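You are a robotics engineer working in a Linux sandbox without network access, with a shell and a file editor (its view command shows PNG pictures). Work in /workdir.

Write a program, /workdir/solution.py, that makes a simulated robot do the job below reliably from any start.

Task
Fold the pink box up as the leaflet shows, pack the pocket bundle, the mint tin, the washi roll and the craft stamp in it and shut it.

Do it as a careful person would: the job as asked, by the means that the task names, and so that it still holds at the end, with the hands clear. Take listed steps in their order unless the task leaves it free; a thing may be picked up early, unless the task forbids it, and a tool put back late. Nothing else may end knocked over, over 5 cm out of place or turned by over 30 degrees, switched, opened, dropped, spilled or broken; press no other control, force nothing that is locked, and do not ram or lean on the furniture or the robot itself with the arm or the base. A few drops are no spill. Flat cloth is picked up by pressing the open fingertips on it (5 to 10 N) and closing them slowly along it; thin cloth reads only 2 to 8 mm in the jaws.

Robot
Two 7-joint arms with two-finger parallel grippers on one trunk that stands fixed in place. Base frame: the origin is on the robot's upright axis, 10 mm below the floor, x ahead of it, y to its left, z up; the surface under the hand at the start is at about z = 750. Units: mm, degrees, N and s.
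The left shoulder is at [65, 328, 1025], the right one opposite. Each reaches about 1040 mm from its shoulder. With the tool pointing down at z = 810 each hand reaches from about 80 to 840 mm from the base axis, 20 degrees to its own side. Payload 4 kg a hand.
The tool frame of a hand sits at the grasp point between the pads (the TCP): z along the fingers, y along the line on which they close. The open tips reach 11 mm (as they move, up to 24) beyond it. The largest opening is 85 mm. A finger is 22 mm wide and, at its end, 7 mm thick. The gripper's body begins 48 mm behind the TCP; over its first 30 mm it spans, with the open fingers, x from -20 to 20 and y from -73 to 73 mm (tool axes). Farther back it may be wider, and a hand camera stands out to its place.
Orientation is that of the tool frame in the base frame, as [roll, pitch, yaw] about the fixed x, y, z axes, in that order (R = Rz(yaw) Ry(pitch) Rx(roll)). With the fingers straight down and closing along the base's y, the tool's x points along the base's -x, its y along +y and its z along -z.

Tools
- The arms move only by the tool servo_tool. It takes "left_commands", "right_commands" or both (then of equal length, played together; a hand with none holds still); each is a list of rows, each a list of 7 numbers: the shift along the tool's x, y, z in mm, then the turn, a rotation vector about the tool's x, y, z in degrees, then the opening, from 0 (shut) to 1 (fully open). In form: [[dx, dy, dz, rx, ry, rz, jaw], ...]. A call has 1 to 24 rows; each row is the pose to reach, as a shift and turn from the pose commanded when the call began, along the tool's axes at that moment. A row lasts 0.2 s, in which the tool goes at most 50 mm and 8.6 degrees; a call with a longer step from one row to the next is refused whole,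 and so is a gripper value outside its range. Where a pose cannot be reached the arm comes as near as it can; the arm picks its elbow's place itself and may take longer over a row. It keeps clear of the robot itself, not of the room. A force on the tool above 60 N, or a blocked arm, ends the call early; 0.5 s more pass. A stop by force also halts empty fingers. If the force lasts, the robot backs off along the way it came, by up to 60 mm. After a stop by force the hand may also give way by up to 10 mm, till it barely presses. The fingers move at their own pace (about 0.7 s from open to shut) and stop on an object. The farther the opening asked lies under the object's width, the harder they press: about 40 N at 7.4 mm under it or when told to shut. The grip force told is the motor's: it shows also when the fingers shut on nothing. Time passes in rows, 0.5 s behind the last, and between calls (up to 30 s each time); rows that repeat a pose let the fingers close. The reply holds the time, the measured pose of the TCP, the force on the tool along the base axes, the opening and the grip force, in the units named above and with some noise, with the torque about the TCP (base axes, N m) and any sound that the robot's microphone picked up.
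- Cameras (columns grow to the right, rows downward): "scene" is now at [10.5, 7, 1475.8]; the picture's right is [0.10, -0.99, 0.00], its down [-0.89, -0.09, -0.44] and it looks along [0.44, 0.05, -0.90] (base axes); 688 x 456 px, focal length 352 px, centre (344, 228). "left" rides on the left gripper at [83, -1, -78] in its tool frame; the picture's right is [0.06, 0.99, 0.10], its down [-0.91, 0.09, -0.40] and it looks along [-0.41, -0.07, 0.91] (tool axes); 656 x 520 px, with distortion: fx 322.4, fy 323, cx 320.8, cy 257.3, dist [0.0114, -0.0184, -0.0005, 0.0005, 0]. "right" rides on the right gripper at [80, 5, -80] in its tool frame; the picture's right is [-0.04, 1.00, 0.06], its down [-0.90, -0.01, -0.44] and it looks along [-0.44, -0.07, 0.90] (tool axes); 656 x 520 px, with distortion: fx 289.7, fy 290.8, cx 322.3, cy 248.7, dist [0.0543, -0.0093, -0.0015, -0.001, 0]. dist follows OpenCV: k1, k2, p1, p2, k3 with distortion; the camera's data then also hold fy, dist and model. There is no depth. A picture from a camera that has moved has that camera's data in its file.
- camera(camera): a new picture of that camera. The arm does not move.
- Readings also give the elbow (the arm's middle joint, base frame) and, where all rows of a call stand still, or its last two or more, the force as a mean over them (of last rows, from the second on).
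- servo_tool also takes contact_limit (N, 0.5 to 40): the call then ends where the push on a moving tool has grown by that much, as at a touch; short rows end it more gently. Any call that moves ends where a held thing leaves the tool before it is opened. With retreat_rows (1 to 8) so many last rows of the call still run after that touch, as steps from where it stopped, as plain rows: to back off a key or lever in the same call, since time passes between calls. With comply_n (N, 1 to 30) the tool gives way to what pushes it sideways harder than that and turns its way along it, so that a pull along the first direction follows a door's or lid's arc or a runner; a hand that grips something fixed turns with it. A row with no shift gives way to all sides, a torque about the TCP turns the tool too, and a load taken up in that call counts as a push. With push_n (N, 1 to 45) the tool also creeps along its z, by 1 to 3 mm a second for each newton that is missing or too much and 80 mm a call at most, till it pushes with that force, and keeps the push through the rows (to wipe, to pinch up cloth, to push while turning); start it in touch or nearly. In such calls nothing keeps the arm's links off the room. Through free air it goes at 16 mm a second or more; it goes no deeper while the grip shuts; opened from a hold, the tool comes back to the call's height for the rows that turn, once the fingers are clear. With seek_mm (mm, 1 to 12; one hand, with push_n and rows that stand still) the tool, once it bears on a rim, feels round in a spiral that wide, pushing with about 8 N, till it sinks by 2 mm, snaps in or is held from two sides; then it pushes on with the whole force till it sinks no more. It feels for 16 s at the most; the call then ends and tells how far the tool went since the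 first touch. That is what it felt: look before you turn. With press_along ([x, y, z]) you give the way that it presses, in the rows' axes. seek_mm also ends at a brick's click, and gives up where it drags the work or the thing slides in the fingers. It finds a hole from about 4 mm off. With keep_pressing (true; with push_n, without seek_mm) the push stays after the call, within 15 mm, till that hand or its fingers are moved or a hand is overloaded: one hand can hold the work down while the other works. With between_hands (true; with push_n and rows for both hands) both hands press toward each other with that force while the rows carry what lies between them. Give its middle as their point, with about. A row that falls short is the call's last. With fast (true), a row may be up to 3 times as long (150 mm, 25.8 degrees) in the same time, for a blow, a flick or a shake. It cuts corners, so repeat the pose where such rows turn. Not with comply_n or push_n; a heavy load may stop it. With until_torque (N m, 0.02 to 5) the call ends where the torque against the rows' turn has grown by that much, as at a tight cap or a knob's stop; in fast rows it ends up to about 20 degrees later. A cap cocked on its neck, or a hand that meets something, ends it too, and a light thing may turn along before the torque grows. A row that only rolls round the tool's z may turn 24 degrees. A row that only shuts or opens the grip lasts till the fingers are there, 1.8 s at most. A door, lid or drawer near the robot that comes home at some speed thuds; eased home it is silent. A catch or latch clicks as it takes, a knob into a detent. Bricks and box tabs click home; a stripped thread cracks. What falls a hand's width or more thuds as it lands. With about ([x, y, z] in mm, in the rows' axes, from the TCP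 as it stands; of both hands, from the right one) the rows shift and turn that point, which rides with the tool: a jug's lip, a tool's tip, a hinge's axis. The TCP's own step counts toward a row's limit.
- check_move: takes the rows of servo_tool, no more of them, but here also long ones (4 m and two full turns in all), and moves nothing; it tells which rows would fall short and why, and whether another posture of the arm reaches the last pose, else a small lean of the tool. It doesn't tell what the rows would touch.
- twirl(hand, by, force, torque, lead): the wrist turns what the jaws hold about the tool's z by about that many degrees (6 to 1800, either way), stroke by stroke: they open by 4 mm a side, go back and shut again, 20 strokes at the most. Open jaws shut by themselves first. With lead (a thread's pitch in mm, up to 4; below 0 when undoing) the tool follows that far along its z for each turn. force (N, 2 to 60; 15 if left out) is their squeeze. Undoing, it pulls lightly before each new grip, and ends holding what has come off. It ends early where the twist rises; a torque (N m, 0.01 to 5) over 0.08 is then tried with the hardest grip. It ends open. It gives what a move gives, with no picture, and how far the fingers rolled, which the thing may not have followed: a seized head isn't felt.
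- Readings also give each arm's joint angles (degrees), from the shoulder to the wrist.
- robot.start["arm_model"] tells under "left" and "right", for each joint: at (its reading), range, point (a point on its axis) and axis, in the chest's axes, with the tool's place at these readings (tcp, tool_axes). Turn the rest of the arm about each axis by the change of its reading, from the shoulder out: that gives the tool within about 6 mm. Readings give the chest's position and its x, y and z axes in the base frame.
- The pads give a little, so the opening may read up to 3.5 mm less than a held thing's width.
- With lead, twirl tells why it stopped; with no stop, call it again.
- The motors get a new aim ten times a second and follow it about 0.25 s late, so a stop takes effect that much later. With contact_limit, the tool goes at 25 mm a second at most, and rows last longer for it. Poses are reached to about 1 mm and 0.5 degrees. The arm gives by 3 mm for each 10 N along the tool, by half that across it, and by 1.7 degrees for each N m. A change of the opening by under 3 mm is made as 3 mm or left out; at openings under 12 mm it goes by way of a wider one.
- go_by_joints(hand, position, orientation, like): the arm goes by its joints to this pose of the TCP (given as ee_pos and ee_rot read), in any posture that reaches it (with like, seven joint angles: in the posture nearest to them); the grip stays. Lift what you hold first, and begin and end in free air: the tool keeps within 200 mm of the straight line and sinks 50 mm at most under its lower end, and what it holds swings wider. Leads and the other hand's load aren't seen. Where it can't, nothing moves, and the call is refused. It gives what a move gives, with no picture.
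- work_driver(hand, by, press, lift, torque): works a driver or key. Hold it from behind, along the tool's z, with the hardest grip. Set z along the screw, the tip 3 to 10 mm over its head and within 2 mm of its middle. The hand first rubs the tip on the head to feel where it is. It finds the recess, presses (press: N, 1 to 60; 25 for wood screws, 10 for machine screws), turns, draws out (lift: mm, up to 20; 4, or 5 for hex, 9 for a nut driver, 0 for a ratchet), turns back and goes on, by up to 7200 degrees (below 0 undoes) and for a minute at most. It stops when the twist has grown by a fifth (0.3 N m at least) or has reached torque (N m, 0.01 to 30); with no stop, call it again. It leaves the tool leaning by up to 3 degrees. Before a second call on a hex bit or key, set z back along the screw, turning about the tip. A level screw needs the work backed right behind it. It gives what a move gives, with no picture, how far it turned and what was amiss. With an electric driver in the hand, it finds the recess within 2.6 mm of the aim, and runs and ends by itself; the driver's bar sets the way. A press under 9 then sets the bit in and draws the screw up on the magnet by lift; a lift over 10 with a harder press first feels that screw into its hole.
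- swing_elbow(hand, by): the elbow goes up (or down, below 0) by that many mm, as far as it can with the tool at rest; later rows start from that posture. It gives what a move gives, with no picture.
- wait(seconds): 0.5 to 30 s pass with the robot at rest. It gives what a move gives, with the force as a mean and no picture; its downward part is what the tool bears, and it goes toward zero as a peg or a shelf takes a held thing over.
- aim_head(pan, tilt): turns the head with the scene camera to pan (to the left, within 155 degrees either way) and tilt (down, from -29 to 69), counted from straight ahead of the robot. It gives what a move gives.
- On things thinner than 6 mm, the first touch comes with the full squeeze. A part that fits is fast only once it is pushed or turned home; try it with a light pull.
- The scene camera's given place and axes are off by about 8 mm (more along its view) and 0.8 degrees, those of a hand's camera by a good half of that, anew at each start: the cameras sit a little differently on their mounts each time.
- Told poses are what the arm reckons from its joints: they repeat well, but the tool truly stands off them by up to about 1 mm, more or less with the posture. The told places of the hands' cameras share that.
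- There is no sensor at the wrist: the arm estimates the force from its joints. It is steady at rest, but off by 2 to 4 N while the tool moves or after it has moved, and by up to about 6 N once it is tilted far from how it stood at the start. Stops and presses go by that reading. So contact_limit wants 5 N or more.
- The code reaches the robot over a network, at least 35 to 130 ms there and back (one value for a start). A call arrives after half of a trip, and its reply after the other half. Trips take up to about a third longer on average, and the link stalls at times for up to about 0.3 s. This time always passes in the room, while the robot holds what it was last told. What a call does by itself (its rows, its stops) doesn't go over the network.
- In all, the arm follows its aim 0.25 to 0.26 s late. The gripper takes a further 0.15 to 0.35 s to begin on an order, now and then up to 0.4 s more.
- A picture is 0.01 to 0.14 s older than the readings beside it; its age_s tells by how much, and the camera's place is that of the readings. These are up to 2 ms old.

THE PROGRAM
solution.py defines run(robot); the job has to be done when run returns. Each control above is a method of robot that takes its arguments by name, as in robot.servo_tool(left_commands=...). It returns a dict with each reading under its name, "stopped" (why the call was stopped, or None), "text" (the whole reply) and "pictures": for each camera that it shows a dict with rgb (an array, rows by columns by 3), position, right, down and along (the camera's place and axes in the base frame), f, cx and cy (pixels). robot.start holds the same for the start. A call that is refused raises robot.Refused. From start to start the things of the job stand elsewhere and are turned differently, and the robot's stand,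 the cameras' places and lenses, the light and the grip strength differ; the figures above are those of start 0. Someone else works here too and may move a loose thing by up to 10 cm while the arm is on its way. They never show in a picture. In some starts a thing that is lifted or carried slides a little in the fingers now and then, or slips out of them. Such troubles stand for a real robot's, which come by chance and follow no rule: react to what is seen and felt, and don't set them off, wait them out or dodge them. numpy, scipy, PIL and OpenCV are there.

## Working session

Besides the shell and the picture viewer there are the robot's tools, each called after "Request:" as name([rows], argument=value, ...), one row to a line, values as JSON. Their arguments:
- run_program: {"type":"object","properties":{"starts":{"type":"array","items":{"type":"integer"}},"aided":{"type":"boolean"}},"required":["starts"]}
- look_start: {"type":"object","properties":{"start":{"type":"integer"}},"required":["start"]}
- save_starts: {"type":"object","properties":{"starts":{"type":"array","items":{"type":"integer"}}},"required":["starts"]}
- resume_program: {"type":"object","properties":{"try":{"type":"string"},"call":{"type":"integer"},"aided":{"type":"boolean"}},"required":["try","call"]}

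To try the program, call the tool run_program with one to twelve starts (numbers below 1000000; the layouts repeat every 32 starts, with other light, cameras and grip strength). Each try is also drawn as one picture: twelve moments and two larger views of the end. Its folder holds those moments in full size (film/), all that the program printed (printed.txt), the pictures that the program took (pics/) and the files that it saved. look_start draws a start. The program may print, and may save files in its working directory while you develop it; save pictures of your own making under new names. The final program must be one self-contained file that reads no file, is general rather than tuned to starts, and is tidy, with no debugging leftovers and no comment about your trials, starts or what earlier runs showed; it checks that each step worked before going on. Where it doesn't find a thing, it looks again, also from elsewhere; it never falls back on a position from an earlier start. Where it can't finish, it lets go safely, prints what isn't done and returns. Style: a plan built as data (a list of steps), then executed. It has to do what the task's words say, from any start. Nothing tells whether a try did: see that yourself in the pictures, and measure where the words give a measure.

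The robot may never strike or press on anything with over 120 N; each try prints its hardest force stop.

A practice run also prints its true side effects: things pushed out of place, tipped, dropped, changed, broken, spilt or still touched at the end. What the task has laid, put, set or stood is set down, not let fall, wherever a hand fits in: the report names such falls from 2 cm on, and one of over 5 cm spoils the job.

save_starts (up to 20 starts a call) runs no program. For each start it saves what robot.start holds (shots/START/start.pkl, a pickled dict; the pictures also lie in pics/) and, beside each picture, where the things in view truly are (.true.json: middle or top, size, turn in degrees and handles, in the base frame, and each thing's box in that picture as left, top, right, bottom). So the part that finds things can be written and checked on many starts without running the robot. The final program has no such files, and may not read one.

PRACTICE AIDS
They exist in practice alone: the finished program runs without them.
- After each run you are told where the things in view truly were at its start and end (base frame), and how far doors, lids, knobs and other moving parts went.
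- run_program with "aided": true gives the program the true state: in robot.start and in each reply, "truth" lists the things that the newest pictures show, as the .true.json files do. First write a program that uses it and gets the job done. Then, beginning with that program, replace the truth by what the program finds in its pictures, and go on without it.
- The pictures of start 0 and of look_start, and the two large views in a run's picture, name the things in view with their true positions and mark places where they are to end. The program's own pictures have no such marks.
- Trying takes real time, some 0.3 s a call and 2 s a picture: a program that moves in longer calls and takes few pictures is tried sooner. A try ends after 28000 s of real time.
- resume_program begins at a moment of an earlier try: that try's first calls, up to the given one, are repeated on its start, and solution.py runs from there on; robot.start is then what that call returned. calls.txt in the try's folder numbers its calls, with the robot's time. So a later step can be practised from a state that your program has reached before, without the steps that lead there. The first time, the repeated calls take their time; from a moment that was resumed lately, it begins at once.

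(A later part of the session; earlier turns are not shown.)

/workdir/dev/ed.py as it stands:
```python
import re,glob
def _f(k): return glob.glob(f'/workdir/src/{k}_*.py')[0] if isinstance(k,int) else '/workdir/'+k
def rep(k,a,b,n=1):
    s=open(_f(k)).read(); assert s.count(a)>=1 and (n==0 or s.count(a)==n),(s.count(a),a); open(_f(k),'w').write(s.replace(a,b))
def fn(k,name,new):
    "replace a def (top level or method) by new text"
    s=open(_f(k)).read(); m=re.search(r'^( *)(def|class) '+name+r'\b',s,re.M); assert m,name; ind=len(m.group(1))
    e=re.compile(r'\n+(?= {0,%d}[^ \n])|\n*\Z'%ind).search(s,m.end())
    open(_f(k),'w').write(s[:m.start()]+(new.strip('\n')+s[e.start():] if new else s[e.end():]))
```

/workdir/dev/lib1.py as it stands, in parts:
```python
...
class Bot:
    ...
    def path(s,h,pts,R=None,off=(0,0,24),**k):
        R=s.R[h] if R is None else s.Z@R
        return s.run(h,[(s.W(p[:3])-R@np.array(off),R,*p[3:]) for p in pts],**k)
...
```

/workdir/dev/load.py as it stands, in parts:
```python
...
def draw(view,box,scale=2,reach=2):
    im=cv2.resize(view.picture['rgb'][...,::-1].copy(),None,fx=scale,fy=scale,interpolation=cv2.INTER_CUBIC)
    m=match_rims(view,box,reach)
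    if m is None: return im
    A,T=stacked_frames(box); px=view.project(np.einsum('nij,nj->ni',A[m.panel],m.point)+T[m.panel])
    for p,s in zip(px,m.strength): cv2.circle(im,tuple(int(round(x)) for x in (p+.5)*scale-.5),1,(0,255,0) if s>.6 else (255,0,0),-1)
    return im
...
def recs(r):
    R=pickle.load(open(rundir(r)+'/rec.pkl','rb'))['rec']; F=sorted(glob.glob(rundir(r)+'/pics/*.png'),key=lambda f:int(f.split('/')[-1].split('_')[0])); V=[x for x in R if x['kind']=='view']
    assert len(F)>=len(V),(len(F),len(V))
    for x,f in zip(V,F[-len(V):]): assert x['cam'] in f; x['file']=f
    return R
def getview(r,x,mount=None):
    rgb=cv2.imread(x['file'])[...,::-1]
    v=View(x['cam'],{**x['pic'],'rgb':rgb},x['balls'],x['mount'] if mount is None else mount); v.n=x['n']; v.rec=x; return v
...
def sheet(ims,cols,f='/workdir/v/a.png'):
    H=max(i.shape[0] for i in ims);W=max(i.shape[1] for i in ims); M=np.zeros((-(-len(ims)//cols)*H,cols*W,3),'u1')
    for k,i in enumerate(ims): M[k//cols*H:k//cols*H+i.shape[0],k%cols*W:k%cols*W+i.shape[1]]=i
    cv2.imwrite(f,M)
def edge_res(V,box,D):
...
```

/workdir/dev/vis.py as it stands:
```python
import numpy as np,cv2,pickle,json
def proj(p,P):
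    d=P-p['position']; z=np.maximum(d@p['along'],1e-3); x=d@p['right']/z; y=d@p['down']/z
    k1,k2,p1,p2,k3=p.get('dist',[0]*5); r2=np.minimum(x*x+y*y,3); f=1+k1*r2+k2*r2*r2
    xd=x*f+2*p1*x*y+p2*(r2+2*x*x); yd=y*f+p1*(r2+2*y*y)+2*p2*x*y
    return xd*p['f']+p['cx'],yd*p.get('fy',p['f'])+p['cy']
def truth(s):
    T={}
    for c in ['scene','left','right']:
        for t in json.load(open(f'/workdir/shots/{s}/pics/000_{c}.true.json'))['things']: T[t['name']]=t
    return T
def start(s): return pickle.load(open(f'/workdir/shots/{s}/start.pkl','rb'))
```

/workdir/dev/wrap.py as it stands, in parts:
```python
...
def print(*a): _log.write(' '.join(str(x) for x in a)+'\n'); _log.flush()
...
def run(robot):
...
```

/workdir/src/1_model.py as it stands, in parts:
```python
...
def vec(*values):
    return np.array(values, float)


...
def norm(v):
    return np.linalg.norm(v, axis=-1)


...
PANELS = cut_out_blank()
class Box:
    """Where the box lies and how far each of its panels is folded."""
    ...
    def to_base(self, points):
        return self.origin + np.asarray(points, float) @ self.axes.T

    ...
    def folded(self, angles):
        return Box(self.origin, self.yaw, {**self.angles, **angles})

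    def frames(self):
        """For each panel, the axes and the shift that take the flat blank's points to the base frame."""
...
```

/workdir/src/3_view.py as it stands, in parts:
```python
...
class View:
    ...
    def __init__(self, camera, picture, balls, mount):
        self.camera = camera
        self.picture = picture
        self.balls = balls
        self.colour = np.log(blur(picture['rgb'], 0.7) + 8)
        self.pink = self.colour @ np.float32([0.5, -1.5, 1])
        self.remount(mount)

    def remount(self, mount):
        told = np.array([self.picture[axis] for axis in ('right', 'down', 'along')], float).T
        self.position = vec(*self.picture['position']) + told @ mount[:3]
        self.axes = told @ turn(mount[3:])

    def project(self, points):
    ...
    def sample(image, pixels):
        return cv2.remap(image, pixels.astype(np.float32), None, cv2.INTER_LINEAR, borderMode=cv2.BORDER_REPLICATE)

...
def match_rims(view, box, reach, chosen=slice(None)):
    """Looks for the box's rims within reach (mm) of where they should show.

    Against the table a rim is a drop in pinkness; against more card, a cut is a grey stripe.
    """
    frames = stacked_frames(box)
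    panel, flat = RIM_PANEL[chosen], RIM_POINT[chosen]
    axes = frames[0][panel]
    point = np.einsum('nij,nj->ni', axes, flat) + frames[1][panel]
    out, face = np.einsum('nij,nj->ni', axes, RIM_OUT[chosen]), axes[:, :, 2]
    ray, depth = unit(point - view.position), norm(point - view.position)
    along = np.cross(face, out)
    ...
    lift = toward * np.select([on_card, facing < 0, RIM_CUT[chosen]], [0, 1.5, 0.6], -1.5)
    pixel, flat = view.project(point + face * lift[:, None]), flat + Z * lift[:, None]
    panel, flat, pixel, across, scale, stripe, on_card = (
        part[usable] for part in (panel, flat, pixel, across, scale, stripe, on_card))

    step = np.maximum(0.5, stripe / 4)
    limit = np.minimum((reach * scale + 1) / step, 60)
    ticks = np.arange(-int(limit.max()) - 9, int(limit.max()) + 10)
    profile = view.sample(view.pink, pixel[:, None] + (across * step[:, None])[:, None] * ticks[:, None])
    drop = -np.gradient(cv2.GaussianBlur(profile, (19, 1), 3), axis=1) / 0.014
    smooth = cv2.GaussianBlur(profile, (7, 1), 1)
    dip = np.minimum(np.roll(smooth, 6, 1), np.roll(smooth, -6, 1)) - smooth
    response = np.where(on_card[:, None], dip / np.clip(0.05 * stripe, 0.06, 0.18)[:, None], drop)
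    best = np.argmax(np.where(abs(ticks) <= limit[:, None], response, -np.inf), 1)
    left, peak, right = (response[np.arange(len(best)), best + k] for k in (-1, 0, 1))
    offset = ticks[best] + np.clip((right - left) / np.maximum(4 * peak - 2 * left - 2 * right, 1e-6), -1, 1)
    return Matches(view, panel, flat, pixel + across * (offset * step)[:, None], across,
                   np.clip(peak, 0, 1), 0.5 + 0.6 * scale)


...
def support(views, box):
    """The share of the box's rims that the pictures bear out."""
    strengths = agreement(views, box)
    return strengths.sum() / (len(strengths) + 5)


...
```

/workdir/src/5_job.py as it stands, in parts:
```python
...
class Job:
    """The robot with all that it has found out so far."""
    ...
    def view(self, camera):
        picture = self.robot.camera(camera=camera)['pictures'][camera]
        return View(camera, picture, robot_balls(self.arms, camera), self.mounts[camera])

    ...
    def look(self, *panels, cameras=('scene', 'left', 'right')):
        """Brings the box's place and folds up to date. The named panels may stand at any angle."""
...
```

```bash
cd /workdir; dev/L -s 51
```

```text
--- /workdir/runs/051_start0
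== 3 calibrate_cameras #24 t=62 [424,-93,749]6.1 s1.00 e[3.5,9.0,-0.3,0.1] 
  look #47 t=111 [420,-102,750]6.4 s1.00 e[-0.0,0.5,-0.2,0.4] 
== 4 fold_side near #47 t=111 [420,-102,750]6.4 s1.00 e[-0.0,0.5,-0.2,0.4] 
  look #50 t=114 [420,-102,750]6.3 s0.99 e[0.0,0.4,-0.2,0.3] 
  look #55 t=121 [420,-101,750]6.5 s0.99 e[-0.3,0.5,-0.2,0.5] near side=0/0
  look #64 t=134 [421,-101,750]6.2 s0.99 e[-0.4,0.6,-0.2,0.2] near side=0/0
  look #73 t=146 [422,-101,750]5.9 s0.99 e[-1.0,0.2,-0.2,-0.1] near side=19/19
  look #81 t=168 [423,-101,750]6.0 s0.88 e[-0.5,0.1,-0.2,-0.0] near side=87/85
== 5 slide_blank far #81 t=168 [423,-101,750]6.0 s0.88 e[-0.5,0.1,-0.2,-0.0] 
== 6 fold_side far #81 t=168 [423,-101,750]6.0 s0.88 e[-0.5,0.1,-0.2,-0.0] 
  look #85 t=173 [423,-101,750]5.9 s0.84 e[0.1,-0.3,-0.2,-0.1] 
  look #90 t=179 [424,-102,750]5.8 s0.86 e[0.4,0.3,-0.2,-0.2] far side=1/0
  look #99 t=192 [423,-102,750]5.4 s0.88 e[0.5,0.2,-0.2,0.4] far side=1/0
  look #108 t=205 [422,-102,750]5.2 s0.86 e[0.3,0.2,-0.2,0.2] far side=22/19
  look #116 t=226 [422,-103,750]5.1 s0.77 e[0.4,-0.1,-0.2,0.1] far side=86/85
== 7 fold_ear far back #116 t=226 [422,-103,750]5.1 s0.77 e[0.4,-0.1,-0.2,0.1] 
  look #120 t=231 [421,-102,750]5.2 s0.85 e[-0.1,-0.1,-0.2,0.2] 
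  look #125 t=235 [421,-103,750]5.3 s0.71 e[-0.6,0.1,-0.2,0.3] far back ear=-3/-6
  look #133 t=251 [419,-102,750]4.1 s0.84 e[-0.3,-0.0,-0.2,0.1] far back ear=87/85
== 8 fold_ear near back #133 t=251 [419,-102,750]4.1 s0.84 e[-0.3,-0.0,-0.2,0.1] 
  look #137 t=254 [420,-102,750]4.0 s0.85 e[0.1,0.1,-0.2,0.0] near back ear=-10/-8
  look #145 t=270 [428,-95,750]8.7 s0.78 e[-0.0,0.4,-0.2,-0.3] near back ear=94/93
== 9 fold_ear far front #145 t=270 [428,-95,750]8.7 s0.78 e[-0.0,0.4,-0.2,-0.3] 
  look #149 t=275 [427,-95,750]8.8 s0.76 e[-0.2,0.1,-0.2,-0.2] 
  look #154 t=279 [426,-95,750]8.9 s0.77 e[-0.9,0.2,-0.2,-0.1] far front ear=-8/-6
  look #162 t=294 [427,-95,750]8.9 s0.66 e[-0.6,0.3,-0.2,-0.1] far front ear=-1/83
  CHEAT far front ear
== 10 fold_ear near front #162 t=294 [427,-95,750]8.9 s0.66 e[-0.6,0.3,-0.2,-0.1] 
  look #166 t=297 [427,-95,750]8.9 s0.75 e[-0.3,0.5,-0.2,-0.1] near front ear=-9/-8
  look #174 t=312 [428,-95,750]8.9 s0.80 e[0.0,0.3,-0.2,-0.1] near front ear=84/84
== 11 raise_front_wall #174 t=312 [428,-95,750]8.9 s0.80 e[0.0,0.3,-0.2,-0.1] 
  look #178 t=316 [427,-96,750]8.8 s0.80 e[-0.3,0.1,-0.2,-0.2] 
  look #183 t=323 [428,-96,750]8.7 s0.81 e[0.2,0.3,-0.2,-0.3] inner wall=-0/0
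  look #192 t=336 [428,-97,750]8.7 s0.80 e[0.3,0.3,-0.2,-0.3] inner wall=21/19
  look #202 t=362 [428,-97,750]8.6 s0.85 e[0.9,-0.0,-0.2,-0.4] front wall=47/47 wall top=49/53
== 12 roll_wall_over #202 t=362 [428,-97,750]8.6 s0.85 e[0.9,-0.0,-0.2,-0.4] 
  #213 NOTE stopped in row 1 (left hand): the held thing left the tool; 
  #214 NOTE heard: click, click
  look #219 t=394 [429,-97,750]8.4 s0.81 e[1.6,-0.4,-0.2,0.4] front wall=89/90
== 13 slide_tray near #223 t=404 [429,-97,750]8.4 s0.81 e[1.6,-0.4,-0.2,0.4] 
  look #226 t=414 [431,-97,750]8.0 s0.92 e[3.0,-1.0,-0.2,0.0] 
  look #232 t=428 [409,15,750]6.7 s0.89 e[1.9,0.5,-0.2,-0.3] 
== 14 fold_wing near #232 t=428 [409,15,750]6.7 s0.89 e[1.9,0.5,-0.2,-0.3] 
  look #235 t=431 [406,14,750]7.2 s0.86 e[-0.7,0.2,-0.2,0.2] 
  look #240 t=438 [406,14,750]7.2 s0.82 e[-1.0,0.4,-0.2,0.2] near wing=-0/0
  look #249 t=451 [407,15,750]6.9 s0.83 e[-0.6,0.7,-0.2,-0.1] near wing=17/17
  look #257 t=466 [407,15,750]6.9 s0.83 e[-0.6,0.5,-0.2,-0.1] near wing=98/96
== 15 slide_tray far #257 t=466 [407,15,750]6.9 s0.83 e[-0.6,0.5,-0.2,-0.1] 
  look #260 t=475 [410,15,750]6.7 s0.87 e[2.1,0.8,-0.2,-0.3] wall top=82/90 near side=82/89
== 16 fold_wing far #260 t=475 [410,15,750]6.7 s0.87 e[2.1,0.8,-0.2,-0.3] wall top=82/90 near side=82/89
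  look #263 t=480 [408,15,750]6.8 s0.93 e[0.0,0.5,-0.2,-0.2] wall top=80/90
  look #268 t=485 [408,15,750]7.0 s0.90 e[-0.4,0.4,-0.2,-0.0] far wing=0/0
  look #277 t=498 [408,15,750]7.0 s0.90 e[-0.4,0.5,-0.2,0.0] far wing=23/19
  look #285 t=514 [408,15,750]6.9 s0.88 e[-0.2,0.4,-0.2,-0.1] far wing=99/96
== 17 fold_flap #285 t=514 [408,15,750]6.9 s0.88 e[-0.2,0.4,-0.2,-0.1] 
  look #289 t=519 [409,16,750]6.8 s0.80 e[0.9,0.4,-0.2,-0.2] wall top=74/90
  look #294 t=526 [410,16,750]6.6 s0.80 e[2.0,0.7,-0.2,-0.4] flap=0/0
  look #303 t=538 [410,17,750]6.6 s0.80 e[1.9,1.3,-0.2,-0.4] flap=29/28
  look #311 t=551 [410,15,750]6.7 s0.73 e[1.9,0.1,-0.2,-0.3] flap=79/78
== 18 raise_back_wall #311 t=551 [410,15,750]6.7 s0.73 e[1.9,0.1,-0.2,-0.3] 
  look #314 t=556 [410,16,750]6.7 s0.83 e[2.0,-0.2,-0.2,-0.3] wall top=71/90
  look #319 t=561 [410,15,750]6.6 s0.74 e[2.4,-0.9,-0.2,-0.4] wall top=71/90 back wall=-0/0
  look #327 t=581 [411,17,750]7.1 s0.77 e[1.7,1.0,-0.2,0.1] wall top=71/90 back wall=15/20 lid=7/-0
  look #335 t=599 [411,16,750]7.6 s0.81 e[2.0,0.2,-0.2,-0.4] wall top=70/90 back wall=18/24 lid=8/0
  look #343 t=624 [411,16,750]7.5 s0.82 e[2.0,-0.2,-0.2,-0.5] wall top=70/90 back wall=38/44 lid=12/4
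  CHEAT back wall
== 19 shut_lid #343 t=624 [411,16,750]7.5 s0.60 e[2.0,-0.2,-0.2,-0.5] wall top=70/90 lid=12/4
  look #348 t=629 [411,17,750]7.7 s0.80 e[2.1,0.5,-0.2,-0.3] wall top=69/90 back wall=35/44 lid=15/4
  look #355 t=642 [410,17,750]8.7 s0.76 e[0.8,-0.4,-0.2,0.7] wall top=69/90
  look #364 t=664 [411,1,750]8.1 s0.73 e[1.4,-8.7,-0.2,0.1] front wall=80/89 wall top=67/90 back wall=70/52 lid=35/54 flap=88/27
  CHEAT pose
  CHEAT lid
shut the lid: the lid doesn't stay shut
NOT DONE: shut the lid
== end #366 t=668 [409,10,750]8.0 s0.41 e[0.0,-0.1,-0.2,0.0] floor=0/0 front wall=80/89 wall top=67/90 inner wall=89/90 back wall=70/52 lid=54/54 flap=88/27 near side=92/89 near front ear=79
```

```bash
cd /workdir; dev/L 51 4 | grep '^    \.' | sed -n '4,16p'; echo; dev/L 51 6 | grep '^    \.' | sed -n '5,17p'; echo; dev/L 51 8 | grep '^    \.'; echo; dev/L 51 19 | grep '^    \.'; cat > dev/lk.py <<'E'
exec(open('/workdir/dev/load.py').read())
# lk.py run look-number... : redo looks and draw
r=sys.argv[1]; R=recs(r); VR={x['n']:x for x in R if x['kind']=='view'}; ims=[]
for L in R:
    if L['kind']=='look' and str(L['views'][-1]) in sys.argv[2:]:
        b=Box(**L['after'])
        if 'true' in sys.argv: b=b.folded({k:v for k,v in L['true']['angles'].items() if k in L['fresh']})
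        for n in L['views']:
            v=getview(r,VR[n])
            if v.camera=='scene':
                u,w=np.clip(v.project(b.to_base((0,-60,20))),(110,87),(578,369)).astype(int); ims.append(draw(v,b,3)[3*w-260:3*w+260,3*u-328:3*u+328])
            else: ims.append(draw(v,b,1)[::-1,::-1])
sheet(ims,3)
E
python3 dev/lk.py 51 162 343 355 true
```

```text
    .56 l[-147.1,4.6,3.9] F[-1,1,-0]
    .57 l[-141.6,5.1,0.2] F[-3,-0,2]
    .58 l[-140.9,5.5,0.3] F[-16,0,3]
    .59 l[-114.9,6.8,34.2] F[-1,1,-1]
    .60 l[-147.8,5.1,37.0] F[1,0,1]
    .61 l[-106.1,5.2,90.5] F[-1,0,0]
    .65 l[-147.5,4.7,4.5] F[0,1,-0]
    .66 l[-142.1,5.3,0.1] F[-3,-0,2]
    .67 l[-141.0,5.7,0.4] F[-15,0,3]
    .68 l[-124.9,6.2,36.2] F[-14,2,8] ns=47
    .69 l[-147.0,4.7,37.6] F[-1,-1,-0] ns=19
    .70 l[-106.2,4.7,90.2] F[-1,-0,1]
    .74 l[-147.2,5.6,2.1] F[-0,1,0]

    .91 r[147.4,-4.6,3.6] F[-0,1,-2]
    .92 r[142.1,-4.8,-0.1] F[-0,1,1]
    .93 r[141.0,-4.8,0.3] F[13,0,3]
    .94 r[113.3,-4.9,26.7] F[-1,2,-2]
    .95 r[147.7,-4.8,35.8] F[-2,0,-1]
    .96 r[107.2,-5.1,89.2] F[-1,1,-2]
    .100 r[148.6,-4.2,3.2] F[-2,-0,-1]
    .101 r[142.7,-4.8,0.0] F[1,1,1]
    .102 r[141.1,-4.8,0.4] F[11,-0,3]
    .103 r[125.8,-5.5,36.2] F[13,1,7] fs=47
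    .104 r[147.7,-5.0,35.5] F[-1,1,-2] fs=19
    .105 r[107.4,-4.9,89.0] F[-2,1,-1]
    .109 r[148.4,-4.4,1.2] F[-2,0,-2]

    .134 r[-59.0,-120.4,89.8] F[-1,1,-2]
    .138 r[-113.5,-104.8,6.3] F[-1,1,-2]
    .139 r[-46.8,-45.8,6.5] F[-1,1,-2] nbe=162 ns=82
    .140
    .141 r[-50.1,-106.3,6.5] F[0,1,-2] nbe=94 ns=79
    .142 r[-60.0,-120.7,90.1] F[-1,2,-2]

    .344 r[0.1,-299.2,168.1] F[-2,1,-1]
    .345 l[-0.3,101.1,97.7] F[-1,-1,0]
    .349 l[-0.4,89.5,38.8] F[-1,1,1]
    .350 r[-0.1,-230.1,45.6] F[-2,-2,-2]
    .351 r[-0.1,-28.9,137.0] F[-1,-0,-1] l=32 bw=91
    .352 r[-0.4,7.1,99.8] F[-0,-1,-1] l=60
    .356 l[-0.4,60.3,100.9] F[-1,3,0] f=100 l=62 fbe=90
    .357 l[1.0,72.7,63.1] F[-1,8,9] r[-0.0,15.6,81.6] F[-7,-10,22] f=86 l=73
    .358 l[-0.5,150.1,120.8] F[0,-1,-0]
    .359 r[-0.5,20.8,57.2] F[-5,-4,17] f=1 l=88
    .360 f=-1
    .361 r[-0.1,-200.0,188.3] F[-1,-1,-2] f=27 l=54 nbe=88 bw=52
    .365 r[3.7,-193.1,186.3] F[-0,-1,-2]
    .366 l[-0.8,157.2,130.8] F[-0,-1,0] fbe=87
```

View /workdir/v/a.png

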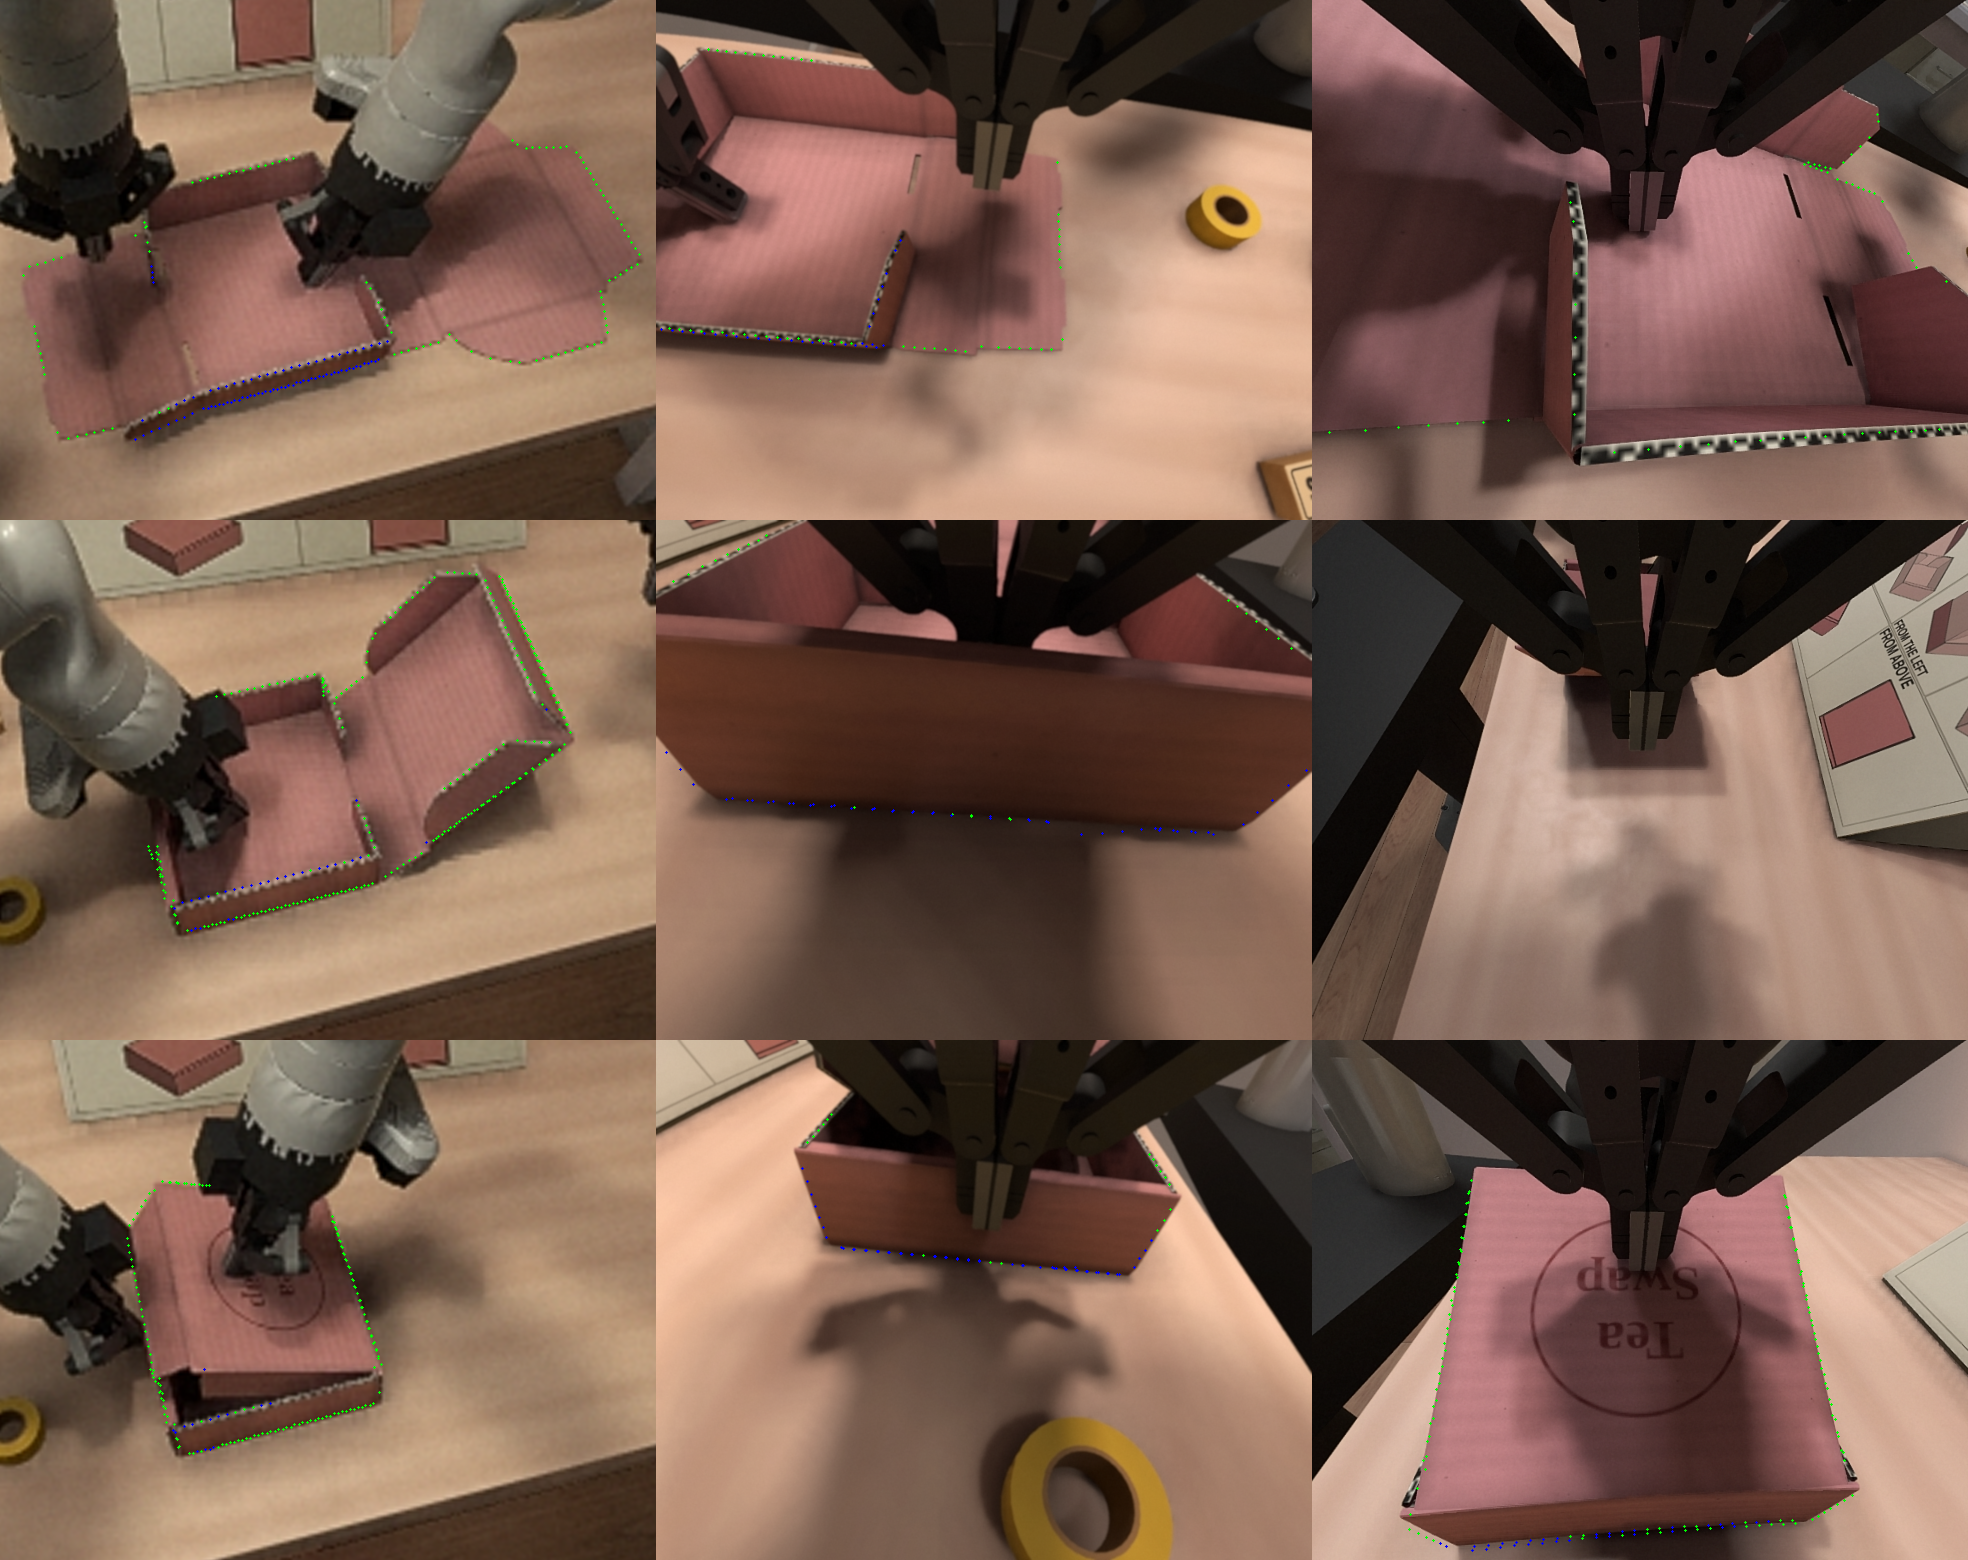

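```bash
cd /workdir; python3 - <<'E'
import sys; sys.path.insert(0,'/workdir/dev')
from ed import *
rep(3,"        self.remount(mount)\n\n    def remount","        self.red = self.colour[..., 0] - self.colour[..., 1]\n        self.remount(mount)\n\n    def remount")
rep(3,"""    profile = view.sample(view.pink, pixel[:, None] + (across * step[:, None])[:, None] * ticks[:, None])
    drop = -np.gradient(cv2.GaussianBlur(profile, (19, 1), 3), axis=1) / 0.014
    smooth = cv2.GaussianBlur(profile, (7, 1), 1)
    dip = np.minimum(np.roll(smooth, 6, 1), np.roll(smooth, -6, 1)) - smooth
    response = np.where(on_card[:, None], dip / np.clip(0.05 * stripe, 0.06, 0.18)[:, None], drop)
""","""    line = pixel[:, None] + (across * step[:, None])[:, None] * ticks[:, None]
    pink, red = view.sample(view.pink, line), view.sample(view.red, line)
    drop = np.hypot(*[np.minimum(np.gradient(cv2.GaussianBlur(profile, (19, 1), 3), axis=1), 0)
                      for profile in (pink, red)])
    red = cv2.GaussianBlur(red, (7, 1), 1)
    dip = np.minimum(np.roll(red, 6, 1), np.roll(red, -6, 1)) - red
    response = np.where(on_card[:, None], dip / np.clip(0.06 * stripe, 0.07, 0.22)[:, None], drop / 0.018)
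""")
rep(3,"Against the table a rim is a drop in pinkness;","Against the table a rim is a drop in pink or red;")
E
cat > dev/relook.py <<'E'
exec(open('/workdir/dev/load.py').read())
# relook.py run... : redo all looks offline, print the bad ones
for r in [a for a in sys.argv[1:] if a.isdigit()]:
    R=recs(r); VR={x['n']:x for x in R if x['kind']=='view'}; E=[]; S=[]; t0=time.time()
    for L in R:
        if L['kind']!='look' or not L['mounts']['left'].any() or not L['true']: continue
        j=Job.__new__(Job); t=Box(**L['true']); j.box=Box(**L['before']); j.loose=list(L['loose']); V=[getview(r,VR[n]) for n in L['views']]; it=iter(V); j.view=lambda c:next(it)
        try: j.look(*L['panels'],cameras=[v.camera for v in V])
        except Failed as e: print(L['views'][-1],e); continue
        b=j.box; e=[*(b.origin-t.origin)[:2],b.yaw-t.yaw]; E.append(e); S.append(support(V,b))
        bad=[f"{k}{'*'*(k in L['panels'])}={b.angles[k]:.0f}/{t.angles[k]:.0f}" for k in PANELS if k in L['fresh'] and abs(b.angles[k]-t.angles[k])>(3.5 if k in L['panels'] else 7) and k!='wall top']
        if bad or norm(vec(*e[:2]))>1.8 or S[-1]<.8: print(L['views'][-1],len(V),vec(*e),f'{S[-1]:.2f}',*bad)
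    print('run',r,'n',len(E),'rms',np.sqrt(np.mean(np.square(E),0)),'support',np.mean(S).round(2),'s/look',round((time.time()-t0)/len(E),1))
E
python3 dev/relook.py 51
```

```text
125 3 [-2.   0.   0.5] 0.93 far back ear*=1/-6
277 3 [-0.4  0.5  0. ] 0.97 far wing*=23/19
327 3 [ 0.3 -0.7  0.4] 0.97 back wall*=16/20
335 3 [ 0.6 -0.8 -0.1] 0.97 back wall*=20/24
343 3 [ 0.6 -0.8 -0.1] 0.98 back wall*=38/44 lid=11/4
348 3 [ 0.7 -0.5 -0.1] 0.98 lid=13/4
364 3 [ 0.6 -2.1 -0.1] 0.76 back wall=87/52 lid*=92/54 flap=88/27
run 51 n 49 rms [0.5 0.6 0.3] support 0.96 s/look 0.4
```

```bash
cd /workdir; cat > /tmp/t5.py <<'E'
exec(open('/workdir/dev/load.py').read())
R=recs(51); VR={x['n']:x for x in R if x['kind']=='view'}; D={}; E={}
for L in R:
    if L['kind']=='look' and 326<L['views'][-1]<350:
        t=Box(**L['true']); T=VR[L['views'][-1]]['T']; F=t.frames()
        for k in L['fresh']:
            if k in PANELS:
                A,s=F[k]; D.setdefault(k,[]).append((T[k]['pivot']-(A@PANELS[k].hinge+s))@t.axes)
        b=Box(**L['after']).folded(t.angles); edge_res([getview(51,VR[n]) for n in L['views'][:1]],b,E)
for k,v in D.items(): print(k,np.mean(v,0),end='; ')
print()
for k,v in sorted(E.items()):
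    if len(v)>12: print(k,len(v),np.percentile(v,[15,50,85]))
print(L.get('mounts') or L['mount'])
E
python3 /tmp/t5.py
```

```text
flap [ 0.3  0.2 -0.2]; lid [ 0.2  0.1 -0.2]; near back ear [-0.2  0.1  0.3]; back wall [ 0.3 -0.1 -0.2]; far back ear [-0.3  0.4  0.3]; near side [-0.3 -0.1 -0.2]; front wall [ 0.   0.1 -0.2]; wall top [ 0.  -0.2 -0.3]; inner wall [-0.1  0.3 -0.5]; far side [ 0.2  0.1 -0.2]; near wing [ 0.2  2.1 -2. ]; far wing [-0.7  1.7 -2. ]; 
('back ear', 1.0, 0.0) 38 [-4.   0.6  1.4]
('back wall', 1.0, 0.0) 52 [-1.7  0.8  2.7]
('flap', 0.0, -1.0) 70 [-2.1 -1.4  1.5]
('flap', 0.0, 1.0) 46 [-1.3 -0.7 -0.4]
('flap', 0.97, -0.26) 15 [-0.5  0.6  1.3]
('floor', 1.0, 0.0) 96 [1.2 1.7 2.2]
('front ear', 1.0, 0.0) 25 [4.2 5.  5.2]
('front wall', 0.0, 1.0) 49 [-1.3 -0.7  0.7]
('lid', 0.0, -1.0) 55 [-0.5  0.2  1. ]
('lid', 1.0, 0.0) 92 [0.8 1.8 3.4]
('side', -1.0, 0.0) 92 [0.3 0.9 1.4]
('side', 0.0, -1.0) 20 [-1.5 -0.5  0.7]
('side', 1.0, 0.0) 154 [-4.2 -1.8 -1.1]
('wall top', 0.0, -1.0) 48 [-0.1  0.7  2.6]
('wing', -1.0, 0.0) 84 [0.3 1.3 2.8]
('wing', 0.34, -0.94) 32 [-3.7 -2.9 -0.9]
('wing', 1.0, 0.0) 80 [-3.1 -1.6  0.1]
[ 2.  -0.3 -6.9 -0.4  0.  -0.2]
```

```bash
cd /workdir && wc -l src/*.py && cat src/1_model.py src/2_arms.py
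```

```text
  135 src/1_model.py
  149 src/2_arms.py
  279 src/3_view.py
   82 src/4_table.py
  219 src/5_job.py
  289 src/6_fold.py
   41 src/8_plan.py
 1194 total
"""Folds the pink mailer box as its leaflet shows, packs the four things in it and shuts it.

One hand pins the card to the table while a fingertip of the other creases a panel past its
spring-back. A hinged model of the box is fitted to the pictures before and after every stroke.

Box frame: origin on the table under the middle of the box's floor, +Y toward the front wall
(the robot's left), +X away from the robot, Z up. Units: mm, degrees, N and s.
"""
from collections import namedtuple

import cv2
import numpy as np
from scipy.optimize import least_squares
from scipy.spatial.transform import Rotation


class Failed(Exception):
    """A move or a check didn't go as it should."""


# ---------------------------------------------------------------- geometry

X, Y, Z = np.eye(3)


def vec(*values):
    return np.array(values, float)


def sin(degrees):
    return np.sin(np.radians(degrees))


def cos(degrees):
    return np.cos(np.radians(degrees))


def norm(v):
    return np.linalg.norm(v, axis=-1)


def unit(v):
    return v / np.maximum(norm(v), 1e-9)[..., None]


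def turn(rotation_vector):
    return cv2.Rodrigues(np.radians(rotation_vector))[0]


def turn_between(a, b):
    """The rotation vector from axes a to axes b, along a."""
    return np.degrees(Rotation.from_matrix(a.T @ b).as_rotvec())


def span(first, last, step):
    return np.linspace(first, last, int(np.ceil(abs(last - first) / step)) + 1)


def down(yaw=0, lean_x=0, lean_y=0):
    """Axes of a hand that points down, yawed, with its body leaning toward +X and +Y."""
    return turn(vec(-lean_y, lean_x, 0)) @ turn(yaw * Z) @ np.diag([1., -1., -1.])


# ---------------------------------------------------------------- the box

CARD = 3.0
SIDES = {'near': -1, 'far': 1}
Panel = namedtuple('Panel', 'parent hinge out length outline')


def cut_out_blank():
    """The panels as they lie flat. Each outline begins and ends on the panel's hinge."""
    def mirrored(*half):
        return list(half) + [(-x, y) for x, y in reversed(half)]

    table = {
        'floor': (None, (0, 0), (0, 1), 76.5, mirrored((81.5, -76.6), (81.5, 76.5))),
        'front wall': ('floor', (0, 76.5), (0, 1), 49.1, mirrored((81.5, 76.5), (81.5, 125.6))),
        'wall top': ('front wall', (0, 125.6), (0, 1), 6.8, mirrored((78, 125.6), (78, 132.4))),
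        'inner wall': ('wall top', (0, 132.4), (0, 1), 47, mirrored((78, 132.4), (76.2, 178.8))),
        'back wall': ('floor', (0, -76.6), (0, -1), 49.1, mirrored((81.5, -76.6), (81.5, -125.7))),
        'lid': ('back wall', (0, -125.7), (0, -1), 143.3, mirrored((77.2, -125.7), (77.2, -269))),
        'flap': ('lid', (0, -269), (0, -1), 41, mirrored((72, -269), (61, -310))),
    }
    for side, s in SIDES.items():
        def on_side(*points):
            return [(s * x, y) for x, y in points]

        table[side + ' side'] = ('floor', (s * 81.5, 0), (s, 0), 49,
                                 on_side((81.5, -73.3), (130.5, -73.3), (130.5, 73.3), (81.5, 73.3)))
        table[side + ' front ear'] = (side + ' side', (s * 106, 73.3), (0, 1), 58.7,
                                      on_side((84, 73.3), (84, 132.6), (118.5, 132.6), (128.6, 112), (128.6, 73.3)))
        table[side + ' back ear'] = (side + ' side', (s * 106, -73.3), (0, -1), 55.7,
                                     on_side((84, -73.3), (84, -129.7), (118.7, -129.7), (128.6, -110), (128.6, -73.3)))
        table[side + ' wing'] = ('lid', (s * 77.2, -200), (s, 0), 41,
                                 on_side((77.2, -131), (91, -136.5), (101.5, -146.5), (110, -160), (118.2, -180),
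                                         (118.2, -248), (77.2, -263)))
    return {name: Panel(parent, vec(*hinge, CARD / 2), vec(*out, 0), length, np.array(outline, float))
            for name, (parent, hinge, out, length, outline) in table.items()}


PANELS = cut_out_blank()


class Box:
    """Where the box lies and how far each of its panels is folded."""

    def __init__(self, origin=(0, 0, 0), yaw=0.0, angles=None):
        self.origin = vec(*origin)
        self.yaw = yaw
        self.angles = {**dict.fromkeys(PANELS, 0.0), **(angles or {})}

    @property
    def axes(self):
        return turn(self.yaw * Z)

    def to_base(self, points):
        return self.origin + np.asarray(points, float) @ self.axes.T

    def from_base(self, points):
        return (np.asarray(points, float) - self.origin) @ self.axes

    def folded(self, angles):
        return Box(self.origin, self.yaw, {**self.angles, **angles})

    def frames(self):
        """For each panel, the axes and the shift that take the flat blank's points to the base frame."""
        frames = {}
        for name, panel in PANELS.items():
            axes, shift = frames[panel.parent] if panel.parent else (self.axes, self.origin)
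            fold = turn(vec(panel.out[1], -panel.out[0], 0) * self.angles[name])
            frames[name] = axes @ fold, shift + axes @ (panel.hinge - fold @ panel.hinge)
        return frames


# ---------------------------------------------------------------- the arms

HANDS = {'left': 1, 'right': -1}
OTHER = {'left': 'right', 'right': 'left'}
WIDEST = 85.0
FINGER = 11.0                 # half the width of a fingertip
ELBOW_UP = [0, 20, 0, 90, 0, 70, 0]

# A waypoint in the box frame: the middle between the fingertips, the hand's axes, the opening,
# the force to bear there, the longest row on the way and the least number of rows.
Way = namedtuple('Way', 'tip axes gap force stride rows', defaults=(None, None, None, (0, 0, 0), None, 1))


def tip_reach(gap):
    """How far the fingertips stand beyond the TCP at this opening."""
    return np.sqrt(57.5 ** 2 - (np.clip(gap, 0, WIDEST) / 2 - 5.7) ** 2) - 33.2


class Arms:
    """Moves the fingertips along waypoints, and bears forces through the give of the arms."""

    def __init__(self, robot, box):
        self.robot = robot
        self.box = box
        self.reading = robot.start
        self.model = robot.start['arm_model']
        self.aim = {hand: (*self.pose(hand), min(self.gap(hand), WIDEST)) for hand in HANDS}
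        self.carrying = None

    def pose(self, hand):
        axes = Rotation.from_euler('xyz', self.reading[hand + '_ee_rot'], degrees=True).as_matrix()
        return vec(*self.reading[hand + '_ee_pos']), axes

    def gap(self, hand):
        return self.reading[hand + '_finger_gap']

    def tip(self, hand):
        tcp, axes = self.pose(hand)
        return self.box.from_base(tcp + axes[:, 2] * tip_reach(self.gap(hand)))

    def force(self, hand):
        return vec(*self.reading[hand + '_force']) @ self.box.axes

    def joints(self, hand):
        """A point on each joint's axis and that axis, in the base frame."""
        model = self.model[hand]
        axes, shift = np.array(self.reading['chest axes']).T, vec(*self.reading['chest position'])
        points, directions = [], []
        for point, axis, at, now in zip(model['point'], model['axis'], model['at'],
                                        self.reading[hand + '_joint angles']):
            point, axis = vec(*point), unit(vec(*axis))
            points.append(axes @ point + shift)
            directions.append(axes @ axis)
            bend = turn(axis * (now - at))
            shift, axes = shift + axes @ (point - bend @ point), axes @ bend
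        return np.array(points), np.array(directions)

    def give(self, hand):
        """The matrix of how far the fingertips yield to a force (mm/N, base axes)."""
        points, directions = self.joints(hand)
        tcp, axes = self.pose(hand)
        along = axes[:, 2]
        jacobian = np.cross(directions, tcp + 24 * along - points).T / 1000
        in_joints = jacobian @ np.diag([1.1] * 4 + [1.5] * 3) @ jacobian.T
        return in_joints + 0.15 * np.eye(3) + 0.16 * np.outer(along, along)

    def stretch(self, hand, tip, axes=down()):
        """The distance from the shoulder to the wrist with the fingertips at this place."""
        return norm(self.box.to_base(vec(*tip) - 310 * axes[:, 2]) - self.joints(hand)[0][1])

    def rows(self, hand, ways, stride=45):
        give, frame = self.give(hand), self.box.axes
        tcp, axes, gap = self.aim[hand]
        rows = []
        for way in ways:
            way = way if isinstance(way, Way) else Way(way)
            next_axes = axes if way.axes is None else frame @ way.axes
            gap = gap if way.gap is None else way.gap
            next_tcp = tcp if way.tip is None else (
                self.box.to_base(way.tip) - next_axes[:, 2] * tip_reach(gap) + give @ frame @ way.force)
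            swing = turn_between(axes, next_axes)
            count = int(np.ceil(max(way.rows, norm(next_tcp - tcp) / (way.stride or stride), norm(swing) / 8)))
            rows += [(tcp + (next_tcp - tcp) * k / count, axes @ turn(swing * k / count), gap)
                     for k in range(1, count + 1)]
            tcp, axes = next_tcp, next_axes
        return rows

    def play(self, rows, **options):
        """Plays rows for one hand or both. Tells whether they ended early at a touch."""
        while any(rows.values()):
            count = min(24, max(map(len, rows.values())))
            commands = {}
            for hand, own in rows.items():
                tcp, axes, _ = self.aim[hand]
                part = (own + (own[-1:] or [self.aim[hand]]) * count)[:count]
                commands[hand + '_commands'] = [
                    vec(*(p - tcp) @ axes, *turn_between(axes, a), gap / WIDEST).tolist() for p, a, gap in part]
                self.aim[hand] = part[-1]
            self.reading = self.robot.servo_tool(**commands, **options)
            text, stopped = self.reading['text'], self.reading['stopped']
            if stopped and 'held thing left' in text and not self.carrying:
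                # Card that slides between the jaws is no loss: both hands go on from that row.
                count = int(text.split('stopped in row ')[1].split()[0].strip(':')) - 1
                rows = {hand: rows.get(hand) or [self.aim[hand]] * (count + 1) for hand in HANDS}
                self.resync()
            elif stopped:
                self.resync()
                if 'contact_limit' in options and 'held thing left' not in text:
                    return True
                raise Failed(f'a move was stopped ({stopped})')
            elif 'short' in text:
                self.resync(rows)
                raise Failed('an arm fell short of its aim')
            rows = {hand: own[count:] for hand, own in rows.items()}
        return False

    def resync(self, hands=HANDS):
        for hand in hands:
            self.aim[hand] = *self.pose(hand), self.aim[hand][2]

    def go(self, hand, *ways, stride=45, **options):
        return self.play({hand: self.rows(hand, ways, stride)}, **options)

    def go_both(self, left, right):
        self.play({'left': self.rows('left', left), 'right': self.rows('right', right)})

    def way_up(self, hand, height):
        """Takes the load off the hand, then rises straight to this height."""
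        tip = self.tip(hand)
        return [Way(tip, stride=8), Way(vec(tip[0], tip[1], max(height, tip[2])))]

    def rise(self, hand, height=90):
        self.go(hand, *self.way_up(hand, height))

    def hop(self, hand, tip, axes=down(), height=90, gap=0):
        """Up, across at this height, and down to the place."""
        height = max(height, tip[2])
        self.go(hand, *self.way_up(hand, height), Way((tip[0], tip[1], height), axes, gap), Way(tip, stride=30))

    def wait(self, seconds):
        self.reading = self.robot.wait(seconds=seconds)

    def unwind(self, hand, position):
        """Brings the arm to its elbow-up posture, with the fingers down and the camera ahead."""
        self.reading = self.robot.go_by_joints(hand=hand, position=list(position), orientation=[180, 0, 0],
                                               like=ELBOW_UP)
        self.resync([hand])
```

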